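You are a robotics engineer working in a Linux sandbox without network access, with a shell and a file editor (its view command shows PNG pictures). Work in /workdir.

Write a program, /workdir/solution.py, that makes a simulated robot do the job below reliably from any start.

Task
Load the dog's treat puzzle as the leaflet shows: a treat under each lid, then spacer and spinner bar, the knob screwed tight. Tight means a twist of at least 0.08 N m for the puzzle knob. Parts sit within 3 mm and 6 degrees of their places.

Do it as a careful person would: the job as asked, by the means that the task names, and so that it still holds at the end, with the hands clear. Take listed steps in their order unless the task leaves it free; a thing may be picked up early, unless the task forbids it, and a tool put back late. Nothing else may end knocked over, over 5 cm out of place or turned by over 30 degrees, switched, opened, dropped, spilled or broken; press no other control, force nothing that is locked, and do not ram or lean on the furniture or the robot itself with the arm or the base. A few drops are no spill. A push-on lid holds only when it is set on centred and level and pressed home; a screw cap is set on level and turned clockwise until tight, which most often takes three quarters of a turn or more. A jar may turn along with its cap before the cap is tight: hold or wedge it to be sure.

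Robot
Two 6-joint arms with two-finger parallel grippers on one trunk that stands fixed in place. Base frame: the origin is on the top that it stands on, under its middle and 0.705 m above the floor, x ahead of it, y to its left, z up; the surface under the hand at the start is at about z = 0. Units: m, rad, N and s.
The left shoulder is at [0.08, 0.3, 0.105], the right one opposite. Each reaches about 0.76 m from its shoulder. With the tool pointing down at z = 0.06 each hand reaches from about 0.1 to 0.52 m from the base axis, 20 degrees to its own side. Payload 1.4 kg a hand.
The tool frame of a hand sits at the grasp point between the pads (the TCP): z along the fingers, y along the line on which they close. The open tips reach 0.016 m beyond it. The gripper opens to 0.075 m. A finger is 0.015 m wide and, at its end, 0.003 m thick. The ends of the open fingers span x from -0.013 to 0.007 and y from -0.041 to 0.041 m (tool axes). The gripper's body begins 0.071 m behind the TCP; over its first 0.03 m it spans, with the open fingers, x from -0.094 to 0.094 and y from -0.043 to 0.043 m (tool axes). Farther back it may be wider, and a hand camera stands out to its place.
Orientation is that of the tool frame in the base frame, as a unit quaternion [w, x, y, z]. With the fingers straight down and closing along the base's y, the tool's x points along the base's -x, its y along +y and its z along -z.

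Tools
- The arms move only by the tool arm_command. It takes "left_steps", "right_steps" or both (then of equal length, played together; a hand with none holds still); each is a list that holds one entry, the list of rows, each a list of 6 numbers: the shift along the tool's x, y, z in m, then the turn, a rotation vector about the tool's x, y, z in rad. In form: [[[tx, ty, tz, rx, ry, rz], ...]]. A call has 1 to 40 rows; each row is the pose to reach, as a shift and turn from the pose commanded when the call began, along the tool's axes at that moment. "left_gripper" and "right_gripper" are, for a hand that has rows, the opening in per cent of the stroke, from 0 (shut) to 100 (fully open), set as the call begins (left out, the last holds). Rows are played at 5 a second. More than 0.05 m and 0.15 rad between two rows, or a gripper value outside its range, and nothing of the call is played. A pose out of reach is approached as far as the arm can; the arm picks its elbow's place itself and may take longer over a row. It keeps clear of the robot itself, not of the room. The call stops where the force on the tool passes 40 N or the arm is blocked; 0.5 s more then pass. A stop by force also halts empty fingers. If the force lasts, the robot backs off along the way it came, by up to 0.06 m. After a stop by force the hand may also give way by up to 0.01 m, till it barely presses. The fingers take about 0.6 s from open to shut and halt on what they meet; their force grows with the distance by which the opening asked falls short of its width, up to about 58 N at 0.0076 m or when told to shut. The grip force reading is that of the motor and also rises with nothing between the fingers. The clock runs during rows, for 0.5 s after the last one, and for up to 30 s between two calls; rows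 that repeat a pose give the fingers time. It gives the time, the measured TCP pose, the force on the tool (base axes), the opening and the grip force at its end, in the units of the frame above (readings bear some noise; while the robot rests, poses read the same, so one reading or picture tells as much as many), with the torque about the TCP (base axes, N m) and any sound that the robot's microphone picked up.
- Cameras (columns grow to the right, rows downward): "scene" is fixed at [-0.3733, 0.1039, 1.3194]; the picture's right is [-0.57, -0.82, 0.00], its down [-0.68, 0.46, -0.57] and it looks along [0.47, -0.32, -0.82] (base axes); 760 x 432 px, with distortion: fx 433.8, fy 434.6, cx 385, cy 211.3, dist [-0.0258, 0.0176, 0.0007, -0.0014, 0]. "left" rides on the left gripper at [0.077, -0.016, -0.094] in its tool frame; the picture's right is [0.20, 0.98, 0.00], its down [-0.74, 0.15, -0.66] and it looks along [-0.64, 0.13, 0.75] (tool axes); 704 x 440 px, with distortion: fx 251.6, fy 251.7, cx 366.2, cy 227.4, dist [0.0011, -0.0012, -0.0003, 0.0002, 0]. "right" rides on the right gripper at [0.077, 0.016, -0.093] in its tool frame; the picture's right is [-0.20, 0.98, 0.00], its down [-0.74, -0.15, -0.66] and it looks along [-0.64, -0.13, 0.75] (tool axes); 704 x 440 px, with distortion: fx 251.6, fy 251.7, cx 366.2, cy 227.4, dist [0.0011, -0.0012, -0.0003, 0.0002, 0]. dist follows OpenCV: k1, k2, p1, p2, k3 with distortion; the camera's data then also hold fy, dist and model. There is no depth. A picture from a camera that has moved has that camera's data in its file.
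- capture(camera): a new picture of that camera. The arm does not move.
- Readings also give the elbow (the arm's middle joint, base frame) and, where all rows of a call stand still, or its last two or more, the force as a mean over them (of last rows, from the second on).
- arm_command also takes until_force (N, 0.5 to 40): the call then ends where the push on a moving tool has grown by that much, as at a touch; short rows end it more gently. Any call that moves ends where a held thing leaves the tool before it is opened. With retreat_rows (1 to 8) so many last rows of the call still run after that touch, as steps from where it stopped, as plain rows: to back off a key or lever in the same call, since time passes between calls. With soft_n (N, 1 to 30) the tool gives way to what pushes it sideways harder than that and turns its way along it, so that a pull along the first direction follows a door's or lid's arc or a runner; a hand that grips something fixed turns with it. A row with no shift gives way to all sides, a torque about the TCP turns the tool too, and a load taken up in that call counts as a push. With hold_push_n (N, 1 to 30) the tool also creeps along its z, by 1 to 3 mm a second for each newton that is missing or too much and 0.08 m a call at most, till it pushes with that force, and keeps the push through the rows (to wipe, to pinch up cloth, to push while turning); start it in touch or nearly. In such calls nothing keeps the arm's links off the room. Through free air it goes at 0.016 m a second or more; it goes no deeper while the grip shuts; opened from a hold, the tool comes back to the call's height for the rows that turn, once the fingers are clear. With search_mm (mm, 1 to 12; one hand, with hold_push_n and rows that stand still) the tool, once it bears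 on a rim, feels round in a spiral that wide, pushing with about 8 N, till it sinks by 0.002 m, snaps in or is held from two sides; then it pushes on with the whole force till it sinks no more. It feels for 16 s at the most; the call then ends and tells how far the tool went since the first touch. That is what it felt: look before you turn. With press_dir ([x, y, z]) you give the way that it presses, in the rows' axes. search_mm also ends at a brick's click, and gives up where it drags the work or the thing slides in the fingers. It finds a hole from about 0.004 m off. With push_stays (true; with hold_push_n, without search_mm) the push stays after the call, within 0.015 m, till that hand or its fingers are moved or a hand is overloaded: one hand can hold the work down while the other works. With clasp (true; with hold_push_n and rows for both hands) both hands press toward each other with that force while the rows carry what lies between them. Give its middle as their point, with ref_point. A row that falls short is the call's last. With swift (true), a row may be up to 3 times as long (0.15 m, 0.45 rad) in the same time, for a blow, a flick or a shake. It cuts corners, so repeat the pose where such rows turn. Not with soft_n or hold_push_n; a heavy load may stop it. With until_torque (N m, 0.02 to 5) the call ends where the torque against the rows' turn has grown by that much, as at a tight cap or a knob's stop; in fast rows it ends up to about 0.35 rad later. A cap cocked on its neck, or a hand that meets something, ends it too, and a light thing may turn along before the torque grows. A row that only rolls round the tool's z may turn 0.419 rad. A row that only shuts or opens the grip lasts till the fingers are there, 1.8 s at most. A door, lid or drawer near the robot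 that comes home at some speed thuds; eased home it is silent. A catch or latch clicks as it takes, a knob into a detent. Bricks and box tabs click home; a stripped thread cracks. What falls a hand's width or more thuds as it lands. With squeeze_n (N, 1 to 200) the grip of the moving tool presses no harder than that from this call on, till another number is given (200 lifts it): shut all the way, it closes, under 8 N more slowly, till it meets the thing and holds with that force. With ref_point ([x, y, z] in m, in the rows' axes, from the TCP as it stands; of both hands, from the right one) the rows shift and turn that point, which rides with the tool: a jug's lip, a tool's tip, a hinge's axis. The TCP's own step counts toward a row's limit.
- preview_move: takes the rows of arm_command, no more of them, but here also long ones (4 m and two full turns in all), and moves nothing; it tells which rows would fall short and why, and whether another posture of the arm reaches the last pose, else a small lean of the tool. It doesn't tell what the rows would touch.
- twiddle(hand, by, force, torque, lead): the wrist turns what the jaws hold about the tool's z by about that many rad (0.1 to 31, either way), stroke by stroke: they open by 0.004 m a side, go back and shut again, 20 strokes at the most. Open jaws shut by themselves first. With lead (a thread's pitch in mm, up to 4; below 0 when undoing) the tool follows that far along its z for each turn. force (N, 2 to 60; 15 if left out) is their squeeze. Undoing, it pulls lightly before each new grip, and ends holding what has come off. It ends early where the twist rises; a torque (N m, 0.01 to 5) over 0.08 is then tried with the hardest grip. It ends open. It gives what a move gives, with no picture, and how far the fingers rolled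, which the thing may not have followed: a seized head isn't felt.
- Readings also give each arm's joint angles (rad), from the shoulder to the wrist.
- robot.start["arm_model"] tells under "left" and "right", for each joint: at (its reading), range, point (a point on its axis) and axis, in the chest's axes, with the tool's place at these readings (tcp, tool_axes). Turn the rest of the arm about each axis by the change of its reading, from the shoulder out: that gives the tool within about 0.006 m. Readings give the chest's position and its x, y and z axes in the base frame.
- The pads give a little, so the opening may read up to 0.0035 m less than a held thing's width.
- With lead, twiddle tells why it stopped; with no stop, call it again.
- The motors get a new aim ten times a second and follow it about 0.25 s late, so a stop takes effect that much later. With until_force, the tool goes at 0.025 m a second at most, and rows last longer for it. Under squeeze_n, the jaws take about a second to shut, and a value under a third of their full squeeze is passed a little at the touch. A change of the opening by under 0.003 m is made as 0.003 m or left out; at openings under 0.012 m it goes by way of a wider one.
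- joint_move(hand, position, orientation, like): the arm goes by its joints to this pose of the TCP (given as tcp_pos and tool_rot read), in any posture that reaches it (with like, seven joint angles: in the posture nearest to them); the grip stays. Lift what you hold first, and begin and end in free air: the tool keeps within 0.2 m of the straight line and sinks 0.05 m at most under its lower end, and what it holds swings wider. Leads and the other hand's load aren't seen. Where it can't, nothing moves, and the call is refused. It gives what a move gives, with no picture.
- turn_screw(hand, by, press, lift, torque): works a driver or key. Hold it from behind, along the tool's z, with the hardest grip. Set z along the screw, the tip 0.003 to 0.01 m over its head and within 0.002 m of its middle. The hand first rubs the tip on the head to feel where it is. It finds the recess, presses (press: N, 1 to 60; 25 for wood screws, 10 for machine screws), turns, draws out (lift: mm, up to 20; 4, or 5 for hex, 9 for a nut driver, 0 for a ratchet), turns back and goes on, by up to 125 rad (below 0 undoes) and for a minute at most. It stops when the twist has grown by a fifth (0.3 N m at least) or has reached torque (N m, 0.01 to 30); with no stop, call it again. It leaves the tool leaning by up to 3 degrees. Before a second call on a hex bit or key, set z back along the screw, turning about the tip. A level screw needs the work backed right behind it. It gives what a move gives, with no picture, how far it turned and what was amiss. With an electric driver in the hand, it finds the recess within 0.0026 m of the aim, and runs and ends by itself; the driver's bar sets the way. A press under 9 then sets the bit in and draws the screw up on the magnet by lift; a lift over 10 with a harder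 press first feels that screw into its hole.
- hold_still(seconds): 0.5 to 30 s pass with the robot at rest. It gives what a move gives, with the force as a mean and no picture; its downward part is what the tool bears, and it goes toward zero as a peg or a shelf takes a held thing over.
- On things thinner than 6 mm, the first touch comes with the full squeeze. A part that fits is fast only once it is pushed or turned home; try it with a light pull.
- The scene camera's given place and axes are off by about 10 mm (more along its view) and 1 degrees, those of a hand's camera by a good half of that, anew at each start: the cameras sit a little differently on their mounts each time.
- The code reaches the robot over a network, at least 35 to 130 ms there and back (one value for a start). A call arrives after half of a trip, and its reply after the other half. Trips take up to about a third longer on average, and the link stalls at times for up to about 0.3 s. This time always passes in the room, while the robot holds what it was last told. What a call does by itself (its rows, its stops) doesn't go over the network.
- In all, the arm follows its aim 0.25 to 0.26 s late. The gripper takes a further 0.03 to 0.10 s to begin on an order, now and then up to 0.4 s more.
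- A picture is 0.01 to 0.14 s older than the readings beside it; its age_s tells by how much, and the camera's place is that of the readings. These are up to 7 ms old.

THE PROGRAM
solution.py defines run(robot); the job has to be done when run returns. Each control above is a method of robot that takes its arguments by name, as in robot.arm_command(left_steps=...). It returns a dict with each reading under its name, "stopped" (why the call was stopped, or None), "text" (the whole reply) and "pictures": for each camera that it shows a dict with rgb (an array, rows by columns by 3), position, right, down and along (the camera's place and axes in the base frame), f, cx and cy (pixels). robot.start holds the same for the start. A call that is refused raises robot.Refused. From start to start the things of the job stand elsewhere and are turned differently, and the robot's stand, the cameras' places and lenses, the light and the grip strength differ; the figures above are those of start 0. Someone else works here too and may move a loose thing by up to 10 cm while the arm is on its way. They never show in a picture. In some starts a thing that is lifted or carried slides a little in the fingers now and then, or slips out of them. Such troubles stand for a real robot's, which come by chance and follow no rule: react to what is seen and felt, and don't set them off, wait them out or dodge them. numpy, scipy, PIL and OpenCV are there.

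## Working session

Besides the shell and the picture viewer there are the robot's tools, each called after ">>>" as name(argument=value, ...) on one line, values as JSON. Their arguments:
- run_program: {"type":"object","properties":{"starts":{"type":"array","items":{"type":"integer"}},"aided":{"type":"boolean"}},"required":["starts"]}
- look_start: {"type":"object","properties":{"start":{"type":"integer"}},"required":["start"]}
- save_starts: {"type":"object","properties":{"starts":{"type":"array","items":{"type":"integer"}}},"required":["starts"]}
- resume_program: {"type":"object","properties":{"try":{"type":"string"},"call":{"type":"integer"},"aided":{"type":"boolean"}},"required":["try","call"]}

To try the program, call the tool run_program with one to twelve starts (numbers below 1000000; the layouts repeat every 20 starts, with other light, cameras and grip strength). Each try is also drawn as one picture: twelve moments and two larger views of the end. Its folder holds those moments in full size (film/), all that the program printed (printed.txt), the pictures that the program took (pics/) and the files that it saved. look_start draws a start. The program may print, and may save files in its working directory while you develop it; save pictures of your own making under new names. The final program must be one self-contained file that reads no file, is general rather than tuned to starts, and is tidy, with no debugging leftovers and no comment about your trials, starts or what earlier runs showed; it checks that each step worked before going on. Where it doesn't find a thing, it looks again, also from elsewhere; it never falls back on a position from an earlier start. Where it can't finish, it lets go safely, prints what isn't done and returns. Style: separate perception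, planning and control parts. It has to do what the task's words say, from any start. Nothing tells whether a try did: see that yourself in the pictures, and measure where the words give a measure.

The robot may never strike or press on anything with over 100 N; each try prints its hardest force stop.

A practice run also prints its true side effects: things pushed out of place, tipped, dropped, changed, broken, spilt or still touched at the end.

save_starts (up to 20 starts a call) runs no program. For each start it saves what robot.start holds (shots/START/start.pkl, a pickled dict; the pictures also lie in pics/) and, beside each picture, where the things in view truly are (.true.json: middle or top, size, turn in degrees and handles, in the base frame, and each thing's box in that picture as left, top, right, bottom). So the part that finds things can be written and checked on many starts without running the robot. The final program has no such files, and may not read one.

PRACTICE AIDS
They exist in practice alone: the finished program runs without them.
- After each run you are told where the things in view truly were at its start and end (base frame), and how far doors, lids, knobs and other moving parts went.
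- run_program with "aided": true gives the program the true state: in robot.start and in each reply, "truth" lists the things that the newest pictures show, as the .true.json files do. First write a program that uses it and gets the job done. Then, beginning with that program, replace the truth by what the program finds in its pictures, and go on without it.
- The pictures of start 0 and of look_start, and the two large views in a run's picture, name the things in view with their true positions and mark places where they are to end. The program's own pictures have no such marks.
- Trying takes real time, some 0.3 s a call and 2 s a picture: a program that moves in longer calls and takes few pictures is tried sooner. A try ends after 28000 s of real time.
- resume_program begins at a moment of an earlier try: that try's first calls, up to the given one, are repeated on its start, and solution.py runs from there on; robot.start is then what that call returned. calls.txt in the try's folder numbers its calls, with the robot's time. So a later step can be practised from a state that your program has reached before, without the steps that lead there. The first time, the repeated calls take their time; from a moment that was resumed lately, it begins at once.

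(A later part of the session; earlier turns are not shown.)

>>> run_program(starts=[41,42,44,50,45,46,47,53,54,58,40,43], aided=true)

```text
start 41: the program ran to its end; ended at 793 s after 427 calls; force stops 0; side effects: none; picture: runs/011_start41/film.png
truly, at the start (base frame, m): round lid middle [0.397, 0.23, 0.027], turned -90.0 degrees; dog treat middle [0.292, -0.483, 0.018], turned -174.0 degrees; square lid middle [0.189, 0.372, 0.022], turned -165.0 degrees; dog treat middle [0.256, -0.288, 0.018], turned 148.0 degrees; triangular lid middle [0.32, 0.33, 0.027], turned 162.0 degrees; dog treat middle [0.312, -0.32, 0.018], turned -125.0 degrees; hexagonal lid middle [0.334, 0.424, 0.022], turned 173.0 degrees; dog treat middle [0.354, -0.392, 0.018], turned 51.0 degrees; wooden spacer middle [0.363, -0.259, 0.012], turned -3.0 degrees; spinner bar middle [0.467, 0.39, 0.017], turned 122.0 degrees; puzzle knob middle [0.532, -0.539, 0.011], turned 10.0 degrees; dog treat board middle [0.377, -0.405, 0.005], turned -90.0 degrees; treat puzzle middle [0.317, -0.06, 0.049], turned -90.0 degrees; puzzle leaflet middle [0.537, -0.06, 0.133], turned -90.0 degrees; puzzle lid board middle [0.377, 0.285, 0.005], turned -90.0 degrees; coffee pad middle [0.4, -0.625, 0.018], turned 0.0 degrees
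truly, at the end (base frame, m): round lid middle [0.267, 0.002, 0.047], turned -120.0 degrees; square lid middle [0.267, -0.122, 0.047], turned 0.0 degrees; triangular lid middle [0.357, -0.007, 0.047], turned 150.0 degrees; hexagonal lid middle [0.367, -0.122, 0.047], turned -30.0 degrees; wooden spacer middle [0.317, -0.06, 0.055], turned 159.0 degrees; spinner bar middle [0.317, -0.06, 0.081], turned -90.0 degrees; puzzle knob middle [0.317, -0.06, 0.093], turned -156.0 degrees; dog treat board middle [0.38, -0.407, 0.005], turned -89.0 degrees; puzzle lid board middle [0.377, 0.285, 0.005], turned -90.0 degrees; coffee pad middle [0.4, -0.625, 0.018], turned 0.0 degrees; coffee pad middle [0.4, -0.625, 0.006], turned 0.0 degrees; treat puzzle middle [0.317, -0.06, 0.049], turned -90.0 degrees; coffee mill middle [0.29, -0.72, 0.083], turned -90.0 degrees; coffee mill drawer middle [0.268, -0.72, 0.032], slid to 0.0 (shut 0.0, open 0.075); teal gym shorts middle [0.07, -0.733, 0.035], its own corners (two of the hem, then the upper outer ends) [[0.119, -0.744, 0.001], [0.114, -0.627, 0.001], [0.003, -0.614, 0.005], [-0.02, -0.762, 0.002]], the middle of its top edge [0.049, -0.656, 0.001], 18% lying open; coffee mill crank middle [0.29, -0.787, 0.198], turned to 0.0 degrees (shut 0.0, open 360.0)
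truly, parts that move: coffee mill crank turns from 0 (shut) to 360 (open) degrees: 0 at the start, 0 to 0 on the way, 0 at the end; coffee mill drawer slides from 0 (shut) to 75 (open) mm: 0 at the start, 0 to 0 on the way, 0 at the end
END 793 s, compute 53 s, 2 setbacks, 0 pecks

start 42: the program ran to its end; ended at 771 s after 424 calls; force stops 0; side effects: none; picture: runs/011_start42/film.png
truly, at the start (base frame, m): round lid middle [0.397, 0.23, 0.027], turned -90.0 degrees; dog treat middle [0.231, -0.268, 0.009], turned -180.0 degrees; square lid middle [0.239, 0.382, 0.027], turned -31.0 degrees; dog treat middle [0.286, -0.497, 0.018], turned -154.0 degrees; triangular lid middle [0.338, 0.389, 0.027], turned -76.0 degrees; dog treat middle [0.304, -0.305, 0.018], turned -84.0 degrees; hexagonal lid middle [0.429, 0.371, 0.027], turned 73.0 degrees; dog treat middle [0.352, -0.39, 0.018], turned 27.0 degrees; wooden spacer middle [0.365, -0.248, 0.012], turned -4.0 degrees; spinner bar middle [0.515, 0.362, 0.017], turned -79.0 degrees; puzzle knob middle [0.342, -0.526, 0.017], turned 23.0 degrees; puzzle lid board middle [0.377, 0.285, 0.005], turned -90.0 degrees; dog treat board middle [0.377, -0.405, 0.005], turned -90.0 degrees; treat puzzle middle [0.317, -0.06, 0.049], turned -90.0 degrees; puzzle leaflet middle [0.537, -0.06, 0.133], turned -90.0 degrees; coffee pad middle [0.4, -0.625, 0.018], turned 0.0 degrees
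truly, at the end (base frame, m): round lid middle [0.267, 0.002, 0.047], turned -154.0 degrees; square lid middle [0.267, -0.122, 0.047], turned -91.0 degrees; triangular lid middle [0.373, 0.002, 0.047], turned -90.0 degrees; hexagonal lid middle [0.367, -0.122, 0.047], turned 30.0 degrees; wooden spacer middle [0.318, -0.06, 0.055], turned 51.0 degrees; spinner bar middle [0.318, -0.06, 0.081], turned 89.0 degrees; puzzle knob middle [0.317, -0.06, 0.093], turned 17.0 degrees; dog treat board middle [0.377, -0.405, 0.005], turned -90.0 degrees; puzzle lid board middle [0.377, 0.285, 0.005], turned -90.0 degrees; coffee pad middle [0.4, -0.625, 0.018], turned 0.0 degrees; coffee pad middle [0.4, -0.625, 0.006], turned 0.0 degrees; treat puzzle middle [0.317, -0.06, 0.049], turned -90.0 degrees; coffee mill middle [0.29, -0.72, 0.083], turned -90.0 degrees; coffee mill drawer middle [0.268, -0.72, 0.032], slid to 0.0 (shut 0.0, open 0.075); teal gym shorts middle [0.07, -0.733, 0.035], its own corners (two of the hem, then the upper outer ends) [[0.119, -0.744, 0.001], [0.114, -0.627, 0.001], [0.003, -0.614, 0.005], [-0.02, -0.762, 0.002]], the middle of its top edge [0.049, -0.656, 0.001], 18% lying open; coffee mill crank middle [0.29, -0.787, 0.198], turned to 0.0 degrees (shut 0.0, open 360.0)
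truly, parts that move: coffee mill drawer slides from 0 (shut) to 75 (open) mm: 0 at the start, 0 to 0 on the way, 0 at the end; coffee mill crank turns from 0 (shut) to 360 (open) degrees: 0 at the start, 0 to 0 on the way, 0 at the end
END 771 s, compute 46 s, 0 setbacks, 0 pecks

start 44: the program ran to its end; ended at 745 s after 445 calls; force stops 0; side effects: none; picture: runs/011_start44/film.png
truly, at the start (base frame, m): round lid middle [0.397, 0.23, 0.027], turned -90.0 degrees; dog treat middle [0.195, -0.438, 0.009], turned -8.0 degrees; square lid middle [0.31, 0.315, 0.027], turned -123.0 degrees; dog treat middle [0.29, -0.506, 0.018], turned 175.0 degrees; triangular lid middle [0.217, 0.249, 0.027], turned 80.0 degrees; dog treat middle [0.37, -0.363, 0.018], turned 154.0 degrees; hexagonal lid middle [0.382, 0.438, 0.018], turned 10.0 degrees; dog treat middle [0.332, -0.336, 0.018], turned -1.0 degrees; wooden spacer middle [0.347, -0.289, 0.027], turned -154.0 degrees; spinner bar middle [0.539, 0.217, 0.017], turned -13.0 degrees; puzzle knob middle [0.478, -0.535, 0.013], turned -12.0 degrees; puzzle lid board middle [0.377, 0.285, 0.005], turned -90.0 degrees; dog treat board middle [0.377, -0.405, 0.005], turned -90.0 degrees; coffee pad middle [0.4, -0.625, 0.018], turned 0.0 degrees; coffee pad middle [0.4, -0.625, 0.006], turned 0.0 degrees; coffee mill middle [0.29, -0.72, 0.083], turned -90.0 degrees
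truly, at the end (base frame, m): round lid middle [0.267, 0.002, 0.047], turned -106.0 degrees; square lid middle [0.267, -0.122, 0.047], turned 180.0 degrees; triangular lid middle [0.357, 0.011, 0.047], turned 30.0 degrees; hexagonal lid middle [0.367, -0.122, 0.047], turned -90.0 degrees; wooden spacer middle [0.317, -0.06, 0.055], turned -110.0 degrees; spinner bar middle [0.317, -0.06, 0.081], turned -90.0 degrees; puzzle knob middle [0.317, -0.06, 0.093], turned 174.0 degrees; dog treat board middle [0.382, -0.411, 0.005], turned -88.0 degrees; puzzle lid board middle [0.377, 0.285, 0.005], turned -90.0 degrees; coffee pad middle [0.4, -0.625, 0.018], turned 0.0 degrees; coffee pad middle [0.4, -0.625, 0.006], turned 0.0 degrees; treat puzzle middle [0.317, -0.06, 0.049], turned -90.0 degrees; coffee mill middle [0.29, -0.72, 0.083], turned -90.0 degrees; coffee mill drawer middle [0.268, -0.72, 0.032], slid to 0.0 (shut 0.0, open 0.075); teal gym shorts middle [0.07, -0.733, 0.035], its own corners (two of the hem, then the upper outer ends) [[0.119, -0.744, 0.001], [0.114, -0.627, 0.001], [0.003, -0.614, 0.005], [-0.02, -0.762, 0.002]], the middle of its top edge [0.049, -0.656, 0.001], 18% lying open; coffee mill crank middle [0.29, -0.787, 0.198], turned to 0.0 degrees (shut 0.0, open 360.0)
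truly, parts that move: coffee mill crank turns from 0 (shut) to 360 (open) degrees: 0 at the start, 0 to 0 on the way, 0 at the end; coffee mill drawer slides from 0 (shut) to 75 (open) mm: 0 at the start, 0 to 0 on the way, 0 at the end
END 745 s, compute 44 s, 0 setbacks, 2 pecks

start 50: the program ran to its end; ended at 812 s after 455 calls; force stops 0; side effects: none; picture: runs/011_start50/film.png
truly, at the start (base frame, m): round lid middle [0.313, 0.131, 0.027], turned -90.0 degrees; dog treat middle [0.143, -0.452, 0.013], turned -29.0 degrees; square lid middle [0.152, 0.235, 0.027], turned 45.0 degrees; dog treat middle [0.194, -0.594, 0.018], turned -137.0 degrees; triangular lid middle [0.182, 0.136, 0.027], turned -33.0 degrees; dog treat middle [0.259, -0.404, 0.018], turned -127.0 degrees; hexagonal lid middle [0.293, 0.305, 0.027], turned 28.0 degrees; dog treat middle [0.252, -0.51, 0.018], turned -90.0 degrees; wooden spacer middle [0.316, -0.443, 0.027], turned -70.0 degrees; spinner bar middle [0.446, 0.21, 0.017], turned 85.0 degrees; puzzle knob middle [0.415, -0.634, 0.013], turned -73.0 degrees; puzzle lid board middle [0.293, 0.186, 0.005], turned -90.0 degrees; dog treat board middle [0.327, -0.505, 0.005], turned -90.0 degrees; coffee mill drawer middle [0.218, -0.82, 0.032], slid to 0.0 (shut 0.0, open 0.075); coffee mill middle [0.24, -0.82, 0.083], turned -90.0 degrees; tower parts board middle [0.145, -0.485, -0.182], turned -90.0 degrees
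truly, at the end (base frame, m): round lid middle [0.217, -0.099, 0.047], turned -90.0 degrees; square lid middle [0.217, -0.222, 0.047], turned -90.0 degrees; triangular lid middle [0.322, -0.098, 0.047], turned -91.0 degrees; hexagonal lid middle [0.317, -0.222, 0.047], turned -90.0 degrees; wooden spacer middle [0.267, -0.16, 0.055], turned 7.0 degrees; spinner bar middle [0.267, -0.16, 0.081], turned 89.0 degrees; puzzle knob middle [0.267, -0.16, 0.093], turned 71.0 degrees; dog treat board middle [0.329, -0.506, 0.005], turned -90.0 degrees; puzzle lid board middle [0.292, 0.186, 0.005], turned -90.0 degrees; treat puzzle middle [0.267, -0.16, 0.049], turned -90.0 degrees; puzzle leaflet middle [0.488, -0.16, 0.133], turned -90.0 degrees; tower parts board middle [0.145, -0.485, -0.182], turned -90.0 degrees; stemmed filter middle [0.045, -0.28, -0.155], turned -90.0 degrees; glassware board middle [0.145, -0.22, -0.192], turned -90.0 degrees; coffee pad middle [0.35, -0.725, 0.018], turned 0.0 degrees; coffee pad middle [0.35, -0.725, 0.006], turned 0.0 degrees
truly, parts that move: coffee mill drawer slides from 0 (shut) to 75 (open) mm: 0 at the start, 0 to 0 on the way, 0 at the end; coffee mill crank turns from 0 (shut) to 360 (open) degrees: 0 at the start, 0 to 0 on the way, 0 at the end
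END 812 s, compute 52 s, 0 setbacks, 1 pecks

start 45: the program ran to its end; ended at 835 s after 478 calls; force stops 0; side effects: none; picture: runs/011_start45/film.png
truly, at the start (base frame, m): round lid middle [0.399, 0.037, 0.027], turned -90.0 degrees; dog treat middle [0.107, -0.638, 0.009], turned 116.0 degrees; square lid middle [0.19, 0.157, 0.023], turned -32.0 degrees; dog treat middle [0.266, -0.573, 0.018], turned -115.0 degrees; triangular lid middle [0.221, 0.032, 0.027], turned -59.0 degrees; dog treat middle [0.317, -0.45, 0.009], turned -88.0 degrees; hexagonal lid middle [0.45, 0.173, 0.027], turned 122.0 degrees; dog treat middle [0.341, -0.574, 0.018], turned -144.0 degrees; wooden spacer middle [0.427, -0.545, 0.027], turned -90.0 degrees; spinner bar middle [0.54, 0.136, 0.017], turned -106.0 degrees; puzzle knob middle [0.416, -0.695, 0.017], turned -115.0 degrees; puzzle lid board middle [0.379, 0.092, 0.005], turned -90.0 degrees; dog treat board middle [0.377, -0.605, 0.005], turned -90.0 degrees; treat puzzle middle [0.317, -0.26, 0.049], turned -90.0 degrees; coffee pad middle [0.4, -0.825, 0.018], turned 0.0 degrees; coffee pad middle [0.4, -0.825, 0.006], turned 0.0 degrees
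truly, at the end (base frame, m): round lid middle [0.267, -0.198, 0.047], turned -105.0 degrees; square lid middle [0.267, -0.322, 0.047], turned -180.0 degrees; triangular lid middle [0.372, -0.199, 0.047], turned -90.0 degrees; hexagonal lid middle [0.367, -0.322, 0.047], turned 91.0 degrees; wooden spacer middle [0.317, -0.26, 0.055], turned -45.0 degrees; spinner bar middle [0.317, -0.261, 0.081], turned -90.0 degrees; puzzle knob middle [0.317, -0.26, 0.093], turned -51.0 degrees; treat puzzle middle [0.317, -0.26, 0.049], turned -90.0 degrees; dog treat board middle [0.377, -0.605, 0.005], turned -90.0 degrees; puzzle leaflet middle [0.537, -0.26, 0.133], turned -90.0 degrees; puzzle lid board middle [0.379, 0.092, 0.005], turned -90.0 degrees
truly, parts that move: coffee mill drawer slides from 0 (shut) to 75 (open) mm: 0 at the start, 0 to 0 on the way, 0 at the end; coffee mill crank turns from 0 (shut) to 360 (open) degrees: 0 at the start, 0 to 0 on the way, 0 at the end
END 835 s, compute 47 s, 0 setbacks, 4 pecks

start 46: the program ran to its end; ended at 830 s after 431 calls; force stops 0; side effects: none; picture: runs/011_start46/film.png
truly, at the start (base frame, m): round lid middle [0.4, 0.039, 0.027], turned -90.0 degrees; dog treat middle [0.172, -0.462, 0.009], turned 176.0 degrees; square lid middle [0.196, 0.04, 0.023], turned -143.0 degrees; dog treat middle [0.182, -0.621, 0.01], turned 84.0 degrees; triangular lid middle [0.263, 0.153, 0.027], turned -112.0 degrees; dog treat middle [0.37, -0.489, 0.018], turned 135.0 degrees; hexagonal lid middle [0.468, 0.25, 0.018], turned 106.0 degrees; dog treat middle [0.449, -0.615, 0.018], turned -150.0 degrees; wooden spacer middle [0.427, -0.545, 0.027], turned -90.0 degrees; spinner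 bar middle [0.546, 0.073, 0.017], turned 69.0 degrees; puzzle knob middle [0.347, -0.722, 0.017], turned 128.0 degrees; puzzle lid board middle [0.38, 0.094, 0.005], turned -90.0 degrees; dog treat board middle [0.377, -0.605, 0.005], turned -90.0 degrees; teal gym shorts middle [0.07, -0.933, 0.035], its own corners (two of the hem, then the upper outer ends) [[0.119, -0.944, 0.001], [0.114, -0.827, 0.001], [0.003, -0.814, 0.005], [-0.02, -0.962, 0.002]], the middle of its top edge [0.049, -0.856, 0.001], 18% lying open; tower parts board middle [0.195, -0.585, -0.182], turned -90.0 degrees; coffee mill drawer middle [0.268, -0.92, 0.032], slid to 0.0 (shut 0.0, open 0.075)
truly, at the end (base frame, m): round lid middle [0.267, -0.198, 0.047], turned -103.0 degrees; square lid middle [0.267, -0.322, 0.047], turned 180.0 degrees; triangular lid middle [0.357, -0.208, 0.047], turned 150.0 degrees; hexagonal lid middle [0.367, -0.322, 0.047], turned -30.0 degrees; wooden spacer middle [0.317, -0.26, 0.055], turned -47.0 degrees; spinner bar middle [0.317, -0.26, 0.081], turned -91.0 degrees; puzzle knob middle [0.317, -0.26, 0.093], turned -141.0 degrees; treat puzzle middle [0.317, -0.26, 0.049], turned -90.0 degrees; dog treat board middle [0.377, -0.605, 0.005], turned -90.0 degrees; puzzle leaflet middle [0.538, -0.258, 0.133], turned -90.0 degrees; puzzle lid board middle [0.38, 0.094, 0.005], turned -90.0 degrees; glassware board middle [0.195, -0.32, -0.192], turned -90.0 degrees; tower parts board middle [0.195, -0.585, -0.182], turned -90.0 degrees
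truly, parts that move: coffee mill drawer slides from 0 (shut) to 75 (open) mm: 0 at the start, 0 to 0 on the way, 0 at the end; coffee mill crank turns from 0 (shut) to 360 (open) degrees: 0 at the start, 0 to 0 on the way, 0 at the end
END 830 s, compute 52 s, 0 setbacks, 1 pecks

start 47: the program ran to its end; ended at 853 s after 483 calls; force stops 0; side effects: none; picture: runs/011_start47/film.png
truly, at the start (base frame, m): round lid middle [0.397, 0.23, 0.027], turned -90.0 degrees; dog treat middle [0.146, -0.243, 0.009], turned -108.0 degrees; square lid middle [0.191, 0.335, 0.022], turned 93.0 degrees; dog treat middle [0.238, -0.386, 0.018], turned 23.0 degrees; triangular lid middle [0.28, 0.261, 0.027], turned 119.0 degrees; dog treat middle [0.31, -0.349, 0.018], turned -113.0 degrees; hexagonal lid middle [0.38, 0.425, 0.022], turned -27.0 degrees; dog treat middle [0.33, -0.239, 0.009], turned 100.0 degrees; wooden spacer middle [0.362, -0.398, 0.027], turned 18.0 degrees; spinner bar middle [0.535, 0.343, 0.017], turned -75.0 degrees; puzzle knob middle [0.504, -0.436, 0.017], turned -165.0 degrees; puzzle lid board middle [0.377, 0.285, 0.005], turned -90.0 degrees; dog treat board middle [0.377, -0.405, 0.005], turned -90.0 degrees; treat puzzle middle [0.317, -0.06, 0.049], turned -90.0 degrees; puzzle leaflet middle [0.537, -0.06, 0.133], turned -90.0 degrees; coffee pad middle [0.4, -0.625, 0.018], turned 0.0 degrees
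truly, at the end (base frame, m): round lid middle [0.267, 0.002, 0.047], turned -150.0 degrees; square lid middle [0.267, -0.122, 0.047], turned 180.0 degrees; triangular lid middle [0.357, 0.011, 0.047], turned 30.0 degrees; hexagonal lid middle [0.367, -0.122, 0.047], turned -150.0 degrees; wooden spacer middle [0.317, -0.06, 0.055], turned 77.0 degrees; spinner bar middle [0.316, -0.06, 0.081], turned -89.0 degrees; puzzle knob middle [0.317, -0.06, 0.093], turned -5.0 degrees; dog treat board middle [0.377, -0.405, 0.005], turned -90.0 degrees; puzzle lid board middle [0.377, 0.285, 0.005], turned -90.0 degrees; coffee pad middle [0.4, -0.625, 0.018], turned 0.0 degrees; coffee pad middle [0.4, -0.625, 0.006], turned 0.0 degrees; treat puzzle middle [0.317, -0.06, 0.049], turned -90.0 degrees; coffee mill middle [0.29, -0.72, 0.083], turned -90.0 degrees; coffee mill drawer middle [0.268, -0.72, 0.032], slid to 0.0 (shut 0.0, open 0.075); teal gym shorts middle [0.07, -0.733, 0.035], its own corners (two of the hem, then the upper outer ends) [[0.119, -0.744, 0.001], [0.114, -0.627, 0.001], [0.003, -0.614, 0.005], [-0.02, -0.762, 0.002]], the middle of its top edge [0.049, -0.656, 0.001], 18% lying open; coffee mill crank middle [0.29, -0.787, 0.198], turned to 0.0 degrees (shut 0.0, open 360.0)
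truly, parts that move: coffee mill drawer slides from 0 (shut) to 75 (open) mm: 0 at the start, 0 to 0 on the way, 0 at the end; coffee mill crank turns from 0 (shut) to 360 (open) degrees: 0 at the start, 0 to 0 on the way, 0 at the end
END 853 s, compute 57 s, 5 setbacks, 3 pecks

start 53: the program ran to its end; ended at 973 s after 670 calls; force stops 0; side effects: none; picture: runs/011_start53/film.png
truly, at the start (base frame, m): round lid middle [0.334, 0.388, 0.027], turned -92.0 degrees; dog treat middle [0.177, -0.272, 0.018], turned -90.0 degrees; square lid middle [0.044, 0.456, 0.018], turned -75.0 degrees; triangular lid middle [0.241, 0.422, 0.027], turned 179.0 degrees; dog treat middle [0.249, -0.079, 0.009], turned 73.0 degrees; hexagonal lid middle [0.493, 0.373, 0.024], turned -172.0 degrees; dog treat middle [0.292, -0.116, 0.01], turned -25.0 degrees; wooden spacer middle [0.321, -0.236, 0.027], turned 29.0 degrees; spinner bar middle [0.452, 0.455, 0.017], turned 12.0 degrees; puzzle knob middle [0.272, -0.376, 0.017], turned -170.0 degrees; dog treat board middle [0.327, -0.255, 0.005], turned -90.0 degrees; coffee pad middle [0.35, -0.475, 0.018], turned 0.0 degrees; coffee pad middle [0.35, -0.475, 0.006], turned 0.0 degrees; coffee dripper middle [0.457, -0.528, 0.159], turned 170.0 degrees; puzzle lid board middle [0.315, 0.444, 0.005], turned -92.0 degrees; coffee carafe middle [0.454, -0.527, 0.058], turned 170.0 degrees
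truly, at the end (base frame, m): round lid middle [0.217, 0.153, 0.047], turned -155.0 degrees; square lid middle [0.216, 0.028, 0.047], turned 180.0 degrees; triangular lid middle [0.307, 0.143, 0.047], turned 150.0 degrees; hexagonal lid middle [0.316, 0.028, 0.047], turned 150.0 degrees; wooden spacer middle [0.267, 0.09, 0.055], turned 71.0 degrees; spinner bar middle [0.267, 0.09, 0.081], turned -90.0 degrees; puzzle knob middle [0.266, 0.09, 0.093], turned -49.0 degrees; puzzle lid board middle [0.315, 0.444, 0.005], turned -92.0 degrees; coffee pad middle [0.35, -0.475, 0.018], turned 0.0 degrees; coffee mill middle [0.24, -0.57, 0.083], turned -90.0 degrees; coffee pad middle [0.35, -0.475, 0.006], turned 0.0 degrees; dog treat board middle [0.327, -0.255, 0.005], turned -90.0 degrees; coffee mill drawer middle [0.218, -0.57, 0.032], slid to 0.0 (shut 0.0, open 0.075); coffee mill crank middle [0.24, -0.637, 0.198], turned to 0.0 degrees (shut 0.0, open 360.0); coffee dripper middle [0.457, -0.528, 0.159], turned 170.0 degrees; coffee carafe middle [0.454, -0.527, 0.058], turned 170.0 degrees
truly, parts that move: coffee mill drawer slides from 0 (shut) to 75 (open) mm: 0 at the start, 0 to 0 on the way, 0 at the end; coffee mill crank turns from 0 (shut) to 360 (open) degrees: 0 at the start, 0 to 0 on the way, 0 at the end
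END 973 s, compute 59 s, 2 setbacks, 14 pecks

start 54: the program ran to its end; ended at 796 s after 440 calls; force stops 0; side effects: none; picture: runs/011_start54/film.png
truly, at the start (base frame, m): round lid middle [0.397, 0.23, 0.027], turned -90.0 degrees; dog treat middle [0.239, -0.244, 0.009], turned 5.0 degrees; square lid middle [0.29, 0.36, 0.027], turned 169.0 degrees; dog treat middle [0.266, -0.27, 0.01], turned -176.0 degrees; triangular lid middle [0.191, 0.368, 0.022], turned 107.0 degrees; dog treat middle [0.296, -0.242, 0.009], turned -53.0 degrees; hexagonal lid middle [0.409, 0.378, 0.027], turned -132.0 degrees; dog treat middle [0.388, -0.413, 0.018], turned -34.0 degrees; wooden spacer middle [0.342, -0.237, 0.018], turned -176.0 degrees; spinner bar middle [0.536, 0.255, 0.017], turned 44.0 degrees; puzzle knob middle [0.471, -0.508, 0.017], turned 170.0 degrees; puzzle lid board middle [0.377, 0.285, 0.005], turned -90.0 degrees; dog treat board middle [0.393, -0.419, 0.005], turned -94.0 degrees; treat puzzle middle [0.317, -0.06, 0.049], turned -90.0 degrees; puzzle leaflet middle [0.537, -0.06, 0.133], turned -90.0 degrees; coffee pad middle [0.4, -0.625, 0.018], turned 0.0 degrees
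truly, at the end (base frame, m): round lid middle [0.266, 0.001, 0.047], turned -120.0 degrees; square lid middle [0.267, -0.123, 0.047], turned 90.0 degrees; triangular lid middle [0.356, 0.01, 0.047], turned 30.0 degrees; hexagonal lid middle [0.366, -0.123, 0.047], turned -30.0 degrees; wooden spacer middle [0.317, -0.06, 0.055], turned -135.0 degrees; spinner bar middle [0.316, -0.061, 0.081], turned -90.0 degrees; puzzle knob middle [0.317, -0.06, 0.093], turned 100.0 degrees; dog treat board middle [0.393, -0.419, 0.005], turned -94.0 degrees; puzzle lid board middle [0.377, 0.285, 0.005], turned -90.0 degrees; coffee pad middle [0.4, -0.625, 0.018], turned 0.0 degrees; coffee pad middle [0.4, -0.625, 0.006], turned 0.0 degrees; treat puzzle middle [0.317, -0.06, 0.049], turned -90.0 degrees; coffee mill middle [0.29, -0.72, 0.083], turned -90.0 degrees; coffee mill drawer middle [0.268, -0.72, 0.032], slid to 0.0 (shut 0.0, open 0.075); teal gym shorts middle [0.07, -0.733, 0.035], its own corners (two of the hem, then the upper outer ends) [[0.119, -0.744, 0.001], [0.114, -0.627, 0.001], [0.003, -0.614, 0.005], [-0.02, -0.762, 0.002]], the middle of its top edge [0.049, -0.656, 0.001], 18% lying open; coffee mill crank middle [0.29, -0.787, 0.198], turned to 0.0 degrees (shut 0.0, open 360.0)
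truly, parts that move: coffee mill crank turns from 0 (shut) to 360 (open) degrees: 0 at the start, 0 to 0 on the way, 0 at the end; coffee mill drawer slides from 0 (shut) to 75 (open) mm: 0 at the start, 0 to 0 on the way, 0 at the end
END 796 s, compute 49 s, 0 setbacks, 3 pecks

start 58: the program ran to its end; ended at 748 s after 415 calls; force stops 0; side effects: none; picture: runs/011_start58/film.png
truly, at the start (base frame, m): round lid middle [0.397, 0.23, 0.027], turned -90.0 degrees; dog treat middle [0.144, -0.284, 0.009], turned 161.0 degrees; square lid middle [0.23, 0.381, 0.027], turned 16.0 degrees; dog treat middle [0.263, -0.27, 0.013], turned 34.0 degrees; triangular lid middle [0.225, 0.238, 0.027], turned -38.0 degrees; dog treat middle [0.467, -0.419, 0.018], turned 61.0 degrees; hexagonal lid middle [0.408, 0.307, 0.027], turned 63.0 degrees; dog treat middle [0.367, -0.31, 0.018], turned -81.0 degrees; wooden spacer middle [0.354, -0.236, 0.018], turned 19.0 degrees; spinner bar middle [0.549, 0.233, 0.017], turned -20.0 degrees; puzzle knob middle [0.346, -0.504, 0.017], turned 26.0 degrees; puzzle lid board middle [0.377, 0.285, 0.005], turned -90.0 degrees; dog treat board middle [0.377, -0.405, 0.005], turned -90.0 degrees; treat puzzle middle [0.317, -0.06, 0.049], turned -90.0 degrees; puzzle leaflet middle [0.537, -0.06, 0.133], turned -90.0 degrees; coffee pad middle [0.4, -0.625, 0.018], turned 0.0 degrees
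truly, at the end (base frame, m): round lid middle [0.268, 0.002, 0.047], turned -120.0 degrees; square lid middle [0.267, -0.122, 0.047], turned -91.0 degrees; triangular lid middle [0.373, 0.002, 0.047], turned -90.0 degrees; hexagonal lid middle [0.367, -0.122, 0.047], turned 30.0 degrees; wooden spacer middle [0.317, -0.06, 0.055], turned 46.0 degrees; spinner bar middle [0.317, -0.06, 0.081], turned -90.0 degrees; puzzle knob middle [0.317, -0.06, 0.093], turned 69.0 degrees; dog treat board middle [0.377, -0.405, 0.005], turned -90.0 degrees; puzzle lid board middle [0.377, 0.285, 0.005], turned -90.0 degrees; coffee pad middle [0.4, -0.625, 0.018], turned 0.0 degrees; coffee pad middle [0.4, -0.625, 0.006], turned 0.0 degrees; treat puzzle middle [0.317, -0.06, 0.049], turned -90.0 degrees; coffee mill middle [0.29, -0.72, 0.083], turned -90.0 degrees; coffee mill drawer middle [0.268, -0.72, 0.032], slid to 0.0 (shut 0.0, open 0.075); teal gym shorts middle [0.07, -0.733, 0.035], its own corners (two of the hem, then the upper outer ends) [[0.119, -0.744, 0.001], [0.114, -0.627, 0.001], [0.003, -0.614, 0.005], [-0.02, -0.762, 0.002]], the middle of its top edge [0.049, -0.656, 0.001], 18% lying open; coffee mill crank middle [0.29, -0.787, 0.198], turned to 0.0 degrees (shut 0.0, open 360.0)
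truly, parts that move: coffee mill crank turns from 0 (shut) to 360 (open) degrees: 0 at the start, 0 to 0 on the way, 0 at the end; coffee mill drawer slides from 0 (shut) to 75 (open) mm: 0 at the start, 0 to 0 on the way, 0 at the end
END 748 s, compute 46 s, 1 setbacks, 0 pecks

start 40: the program ran to its end; ended at 778 s after 431 calls; force stops 0; side effects: none; picture: runs/011_start40/film.png
truly, at the start (base frame, m): round lid middle [0.397, 0.13, 0.027], turned -90.0 degrees; dog treat middle [0.235, -0.508, 0.018], turned 61.0 degrees; square lid middle [0.317, 0.244, 0.027], turned -150.0 degrees; dog treat middle [0.227, -0.44, 0.018], turned -28.0 degrees; triangular lid middle [0.179, 0.157, 0.02], turned 121.0 degrees; dog treat middle [0.334, -0.457, 0.018], turned -71.0 degrees; hexagonal lid middle [0.559, 0.229, 0.023], turned 75.0 degrees; dog treat middle [0.371, -0.414, 0.018], turned -144.0 degrees; wooden spacer middle [0.364, -0.329, 0.018], turned 50.0 degrees; spinner bar middle [0.463, 0.309, 0.017], turned 108.0 degrees; puzzle knob middle [0.354, -0.627, 0.017], turned -78.0 degrees; puzzle lid board middle [0.377, 0.185, 0.005], turned -90.0 degrees; treat puzzle middle [0.317, -0.16, 0.049], turned -90.0 degrees; puzzle leaflet middle [0.537, -0.16, 0.133], turned -90.0 degrees; dog treat board middle [0.377, -0.505, 0.005], turned -90.0 degrees; coffee pad middle [0.4, -0.725, 0.018], turned 0.0 degrees
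truly, at the end (base frame, m): round lid middle [0.267, -0.098, 0.047], turned -120.0 degrees; square lid middle [0.267, -0.222, 0.047], turned -180.0 degrees; triangular lid middle [0.356, -0.088, 0.047], turned 30.0 degrees; hexagonal lid middle [0.367, -0.222, 0.047], turned -30.0 degrees; wooden spacer middle [0.317, -0.16, 0.055], turned 78.0 degrees; spinner bar middle [0.316, -0.16, 0.081], turned -90.0 degrees; puzzle knob middle [0.317, -0.16, 0.093], turned -129.0 degrees; dog treat board middle [0.377, -0.505, 0.005], turned -90.0 degrees; treat puzzle middle [0.317, -0.16, 0.049], turned -90.0 degrees; puzzle lid board middle [0.377, 0.185, 0.005], turned -90.0 degrees; puzzle leaflet middle [0.537, -0.16, 0.133], turned -90.0 degrees; coffee pad middle [0.4, -0.725, 0.018], turned 0.0 degrees
truly, parts that move: coffee mill drawer slides from 0 (shut) to 75 (open) mm: 0 at the start, 0 to 0 on the way, 0 at the end; coffee mill crank turns from 0 (shut) to 360 (open) degrees: 0 at the start, 0 to 0 on the way, 0 at the end
END 778 s, compute 54 s, 1 setbacks, 3 pecks

start 43: the program ran to its end; ended at 852 s after 445 calls; force stops 0; side effects: none; picture: runs/011_start43/film.png
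truly, at the start (base frame, m): round lid middle [0.397, 0.03, 0.027], turned -90.0 degrees; dog treat middle [0.196, -0.52, 0.014], turned 141.0 degrees; square lid middle [0.276, 0.072, 0.027], turned 60.0 degrees; dog treat middle [0.254, -0.619, 0.018], turned -78.0 degrees; triangular lid middle [0.177, 0.082, 0.019], turned 142.0 degrees; dog treat middle [0.354, -0.428, 0.009], turned 48.0 degrees; hexagonal lid middle [0.427, 0.223, 0.023], turned 165.0 degrees; dog treat middle [0.351, -0.553, 0.018], turned 34.0 degrees; wooden spacer middle [0.37, -0.607, 0.027], turned 117.0 degrees; spinner bar middle [0.542, 0.05, 0.017], turned 144.0 degrees; puzzle knob middle [0.454, -0.7, 0.017], turned 37.0 degrees; puzzle lid board middle [0.377, 0.085, 0.005], turned -90.0 degrees; dog treat board middle [0.377, -0.605, 0.005], turned -90.0 degrees; treat puzzle middle [0.317, -0.26, 0.049], turned -90.0 degrees; coffee mill drawer middle [0.268, -0.92, 0.032], slid to 0.0 (shut 0.0, open 0.075); coffee mill middle [0.29, -0.92, 0.083], turned -90.0 degrees
truly, at the end (base frame, m): round lid middle [0.267, -0.198, 0.047], turned -118.0 degrees; square lid middle [0.267, -0.322, 0.047], turned 0.0 degrees; triangular lid middle [0.357, -0.19, 0.047], turned 30.0 degrees; hexagonal lid middle [0.368, -0.322, 0.047], turned -30.0 degrees; wooden spacer middle [0.317, -0.26, 0.055], turned 166.0 degrees; spinner bar middle [0.318, -0.26, 0.081], turned 90.0 degrees; puzzle knob middle [0.317, -0.26, 0.093], turned 86.0 degrees; treat puzzle middle [0.317, -0.26, 0.049], turned -90.0 degrees; dog treat board middle [0.377, -0.605, 0.005], turned -90.0 degrees; puzzle leaflet middle [0.537, -0.26, 0.133], turned -90.0 degrees; puzzle lid board middle [0.377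, 0.085, 0.005], turned -90.0 degrees
truly, parts that move: coffee mill drawer slides from 0 (shut) to 75 (open) mm: 0 at the start, 0 to 0 on the way, 0 at the end; coffee mill crank turns from 0 (shut) to 360 (open) degrees: 0 at the start, 0 to 0 on the way, 0 at the end
END 852 s, compute 60 s, 1 setbacks, 0 pecks
```

```bash
cd /workdir && cp -r src /tmp/src_run11 && for s in 40 41 42 43 44 45 46 47 50 53 54 58; do echo "--- $s"; grep -E "SETBACK|STOPPED|REFUSED|PECK|firm|bar yaw|in place.*False|load False" runs/011_start$s/trace.txt | grep -v "torque grew" | cut -c1-110 | awk '{printf "%s | ", $0} END {print ""}' | tr -s ' '; done
```

```text
--- 40
 66 113s SETBACK the treat is not where it was | 162 265s PECK felt 4.7 | 172 276s PECK felt -0.1 | 209 325s PECK felt 1.4 | 272 402s load False loc 2 hand [-0.0 -0.6 12.8] bias [-1.2 -0.3 1.7] puz [0.2 0.2 17.7] tilt [0.2] w 23.0 er | 312 470s bar yaw [-0.3] | 423 765s firm True [0.31, 0.2, 0.25, 0.21, 0.19] | 426 768s in place triangular lid False | 428 771s in place square lid False | 430 775s bar yaw [-0.4] | 
--- 41
126 211s SETBACK the hand cannot get there | 129 212s REFUSED joint_move it found no way there; nothing moved | 131 218s SETBACK the hand cannot get there | 267 416s load False loc 4 hand [0.7 -0.3 12.6] bias [-0.4 -0.1 0.5] puz [0.4 0.6 17.6] tilt [0.5] w 23.0 err | 302 467s bar yaw [0.1] | 423 787s firm True [0.39, 0.29, 0.28, 0.22, 0.14] | 426 790s bar yaw [-0.2] | 
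--- 42
257 389s load False loc 10 hand [2.2 -0.6 12.1] bias [-0.7 -0.3 1.1] puz [1.1 1.0 17.0] tilt [0.9] w 23.0 er | 294 447s bar yaw [-0.3] | 418 759s firm True [0.32, 0.23, 0.17, 0.13, 0.17] | 421 762s in place round lid False | 423 766s bar yaw [-1.0] | 
--- 43
 51 92s SETBACK the treat is not where it was | 246 410s load False loc 2 hand [-0.1 -0.3 10.0] bias [1.1 0.1 -1.4] puz [-0.7 -0.4 80.4] tilt [0.3] w 23.0 e | 250 415s load False loc 2 hand [-0.1 -0.3 9.9] bias [1.4 0.2 -1.9] puz [1.7 0.3 64.2] tilt [0.2] w 23.0 err | 316 525s bar yaw [-0.2] | 441 843s firm True [0.26, 0.35, 0.26, 0.11, 0.09] | 444 846s bar yaw [-0.3] | 
--- 44
129 205s PECK felt 2.3 | 139 215s PECK felt 0.4 | 173 254s in place triangular lid False | 242 347s load False loc 3 hand [-0.3 -0.5 11.8] bias [-0.2 -0.1 0.3] puz [0.4 0.6 17.5] tilt [0.5] w 23.0 er | 286 406s bar yaw [0.0] | 441 739s firm True [0.27, 0.27, 0.17, 0.27, 0.3] | 444 742s bar yaw [-0.1] | 
--- 45
132 227s PECK felt 1.9 | 136 231s PECK felt 1.1 | 142 237s PECK felt -0.2 | 152 248s PECK felt -1.4 | 314 483s bar yaw [0.2] | 474 827s firm True [0.3, 0.21, 0.24, 0.17, 0.02] | 477 830s bar yaw [0.5] | 
--- 46
174 312s PECK felt 1.5 | 300 493s bar yaw [-0.2] | 427 822s firm True [0.33, 0.28, 0.29, 0.19, 0.15] | 430 825s bar yaw [-0.5] | 
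--- 47
 32 64s SETBACK the treat is not where it was | 42 76s SETBACK the hand does not get to the treat | 53 94s SETBACK the hand does not get to the treat | 149 241s SETBACK the hexagonal lid cannot be fitted as it is held | 180 284s PECK felt 1.1 | 184 288s PECK felt 0.6 | 227 346s SETBACK the hand does not get to the square lid | 304 439s PECK felt 4.0 | 336 480s load False loc 7 hand [1.3 -0.7 11.7] bias [-0.6 -0.2 0.9] puz [0.8 0.8 17.2] tilt [0.7] w 23.0 err | 364 525s bar yaw [0.2] | 477 842s firm True [0.29, 0.32, 0.25, 0.24, 0.15] | 480 845s in place round lid False | 482 849s bar yaw [-0.1] | 
--- 50
164 265s PECK felt 1.4 | 307 460s bar yaw [-0.6] | 449 800s firm True [0.28, 0.22, 0.23, 0.12, 0.06] | 452 803s in place round lid False | 454 808s bar yaw [-0.9] | 
--- 53
 36 68s SETBACK the hand cannot get there | 143 225s PECK felt 0.3 | 147 229s PECK felt 1.1 | 151 233s PECK felt 0.6 | 155 237s PECK felt -1.3 | 159 241s PECK felt 0.6 | 163 245s PECK felt 0.1 | 228 328s PECK felt 4.5 | 240 339s PECK felt -4.6 | 248 347s PECK felt 4.4 | 261 357s PECK felt -2.5 | 265 361s PECK felt 3.5 | 281 374s PECK felt -5.2 | 291 384s PECK felt -1.2 | 306 397s PECK felt -5.8 | 306 397s SETBACK the square lid does not go in | 394 498s load False loc 4 hand [-0.9 -0.2 10.6] bias [-0.6 -0.2 0.8] puz [-0.7 -0.0 19.1] tilt [0.5] w 23.0 | 520 616s bar yaw [-0.2] | 662 958s firm True [0.36, 0.33, 0.23, 0.17, 0.3] | 665 961s in place triangular lid False | 667 965s in place square lid False | 669 968s bar yaw [-0.1] | 
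--- 54
142 226s PECK felt 2.6 | 152 237s PECK felt 4.7 | 238 353s PECK felt 3.3 | 271 396s load False loc 5 hand [2.3 -0.6 12.4] bias [0.0 -0.1 -0.0] puz [0.8 0.7 17.3] tilt [0.6] w 23.0 err | 316 463s bar yaw [0.4] | 432 782s firm True [0.17, 0.14, 0.12, 0.22, 0.32] | 437 787s in place round lid False | 439 791s bar yaw [0.1] | 
--- 58
 42 72s SETBACK the hand does not get to the treat | 259 379s load False loc 3 hand [1.9 -0.3 12.6] bias [-0.5 -0.2 0.8] puz [0.0 0.2 17.8] tilt [0.3] w 23.0 err | 298 427s bar yaw [-1.1] | 405 730s firm True [0.43, 0.39, 0.31, 0.29, 0.16] | 408 733s in place hexagonal lid False | 410 738s in place triangular lid False | 412 741s in place square lid False | 414 744s bar yaw [-0.5] | 
```

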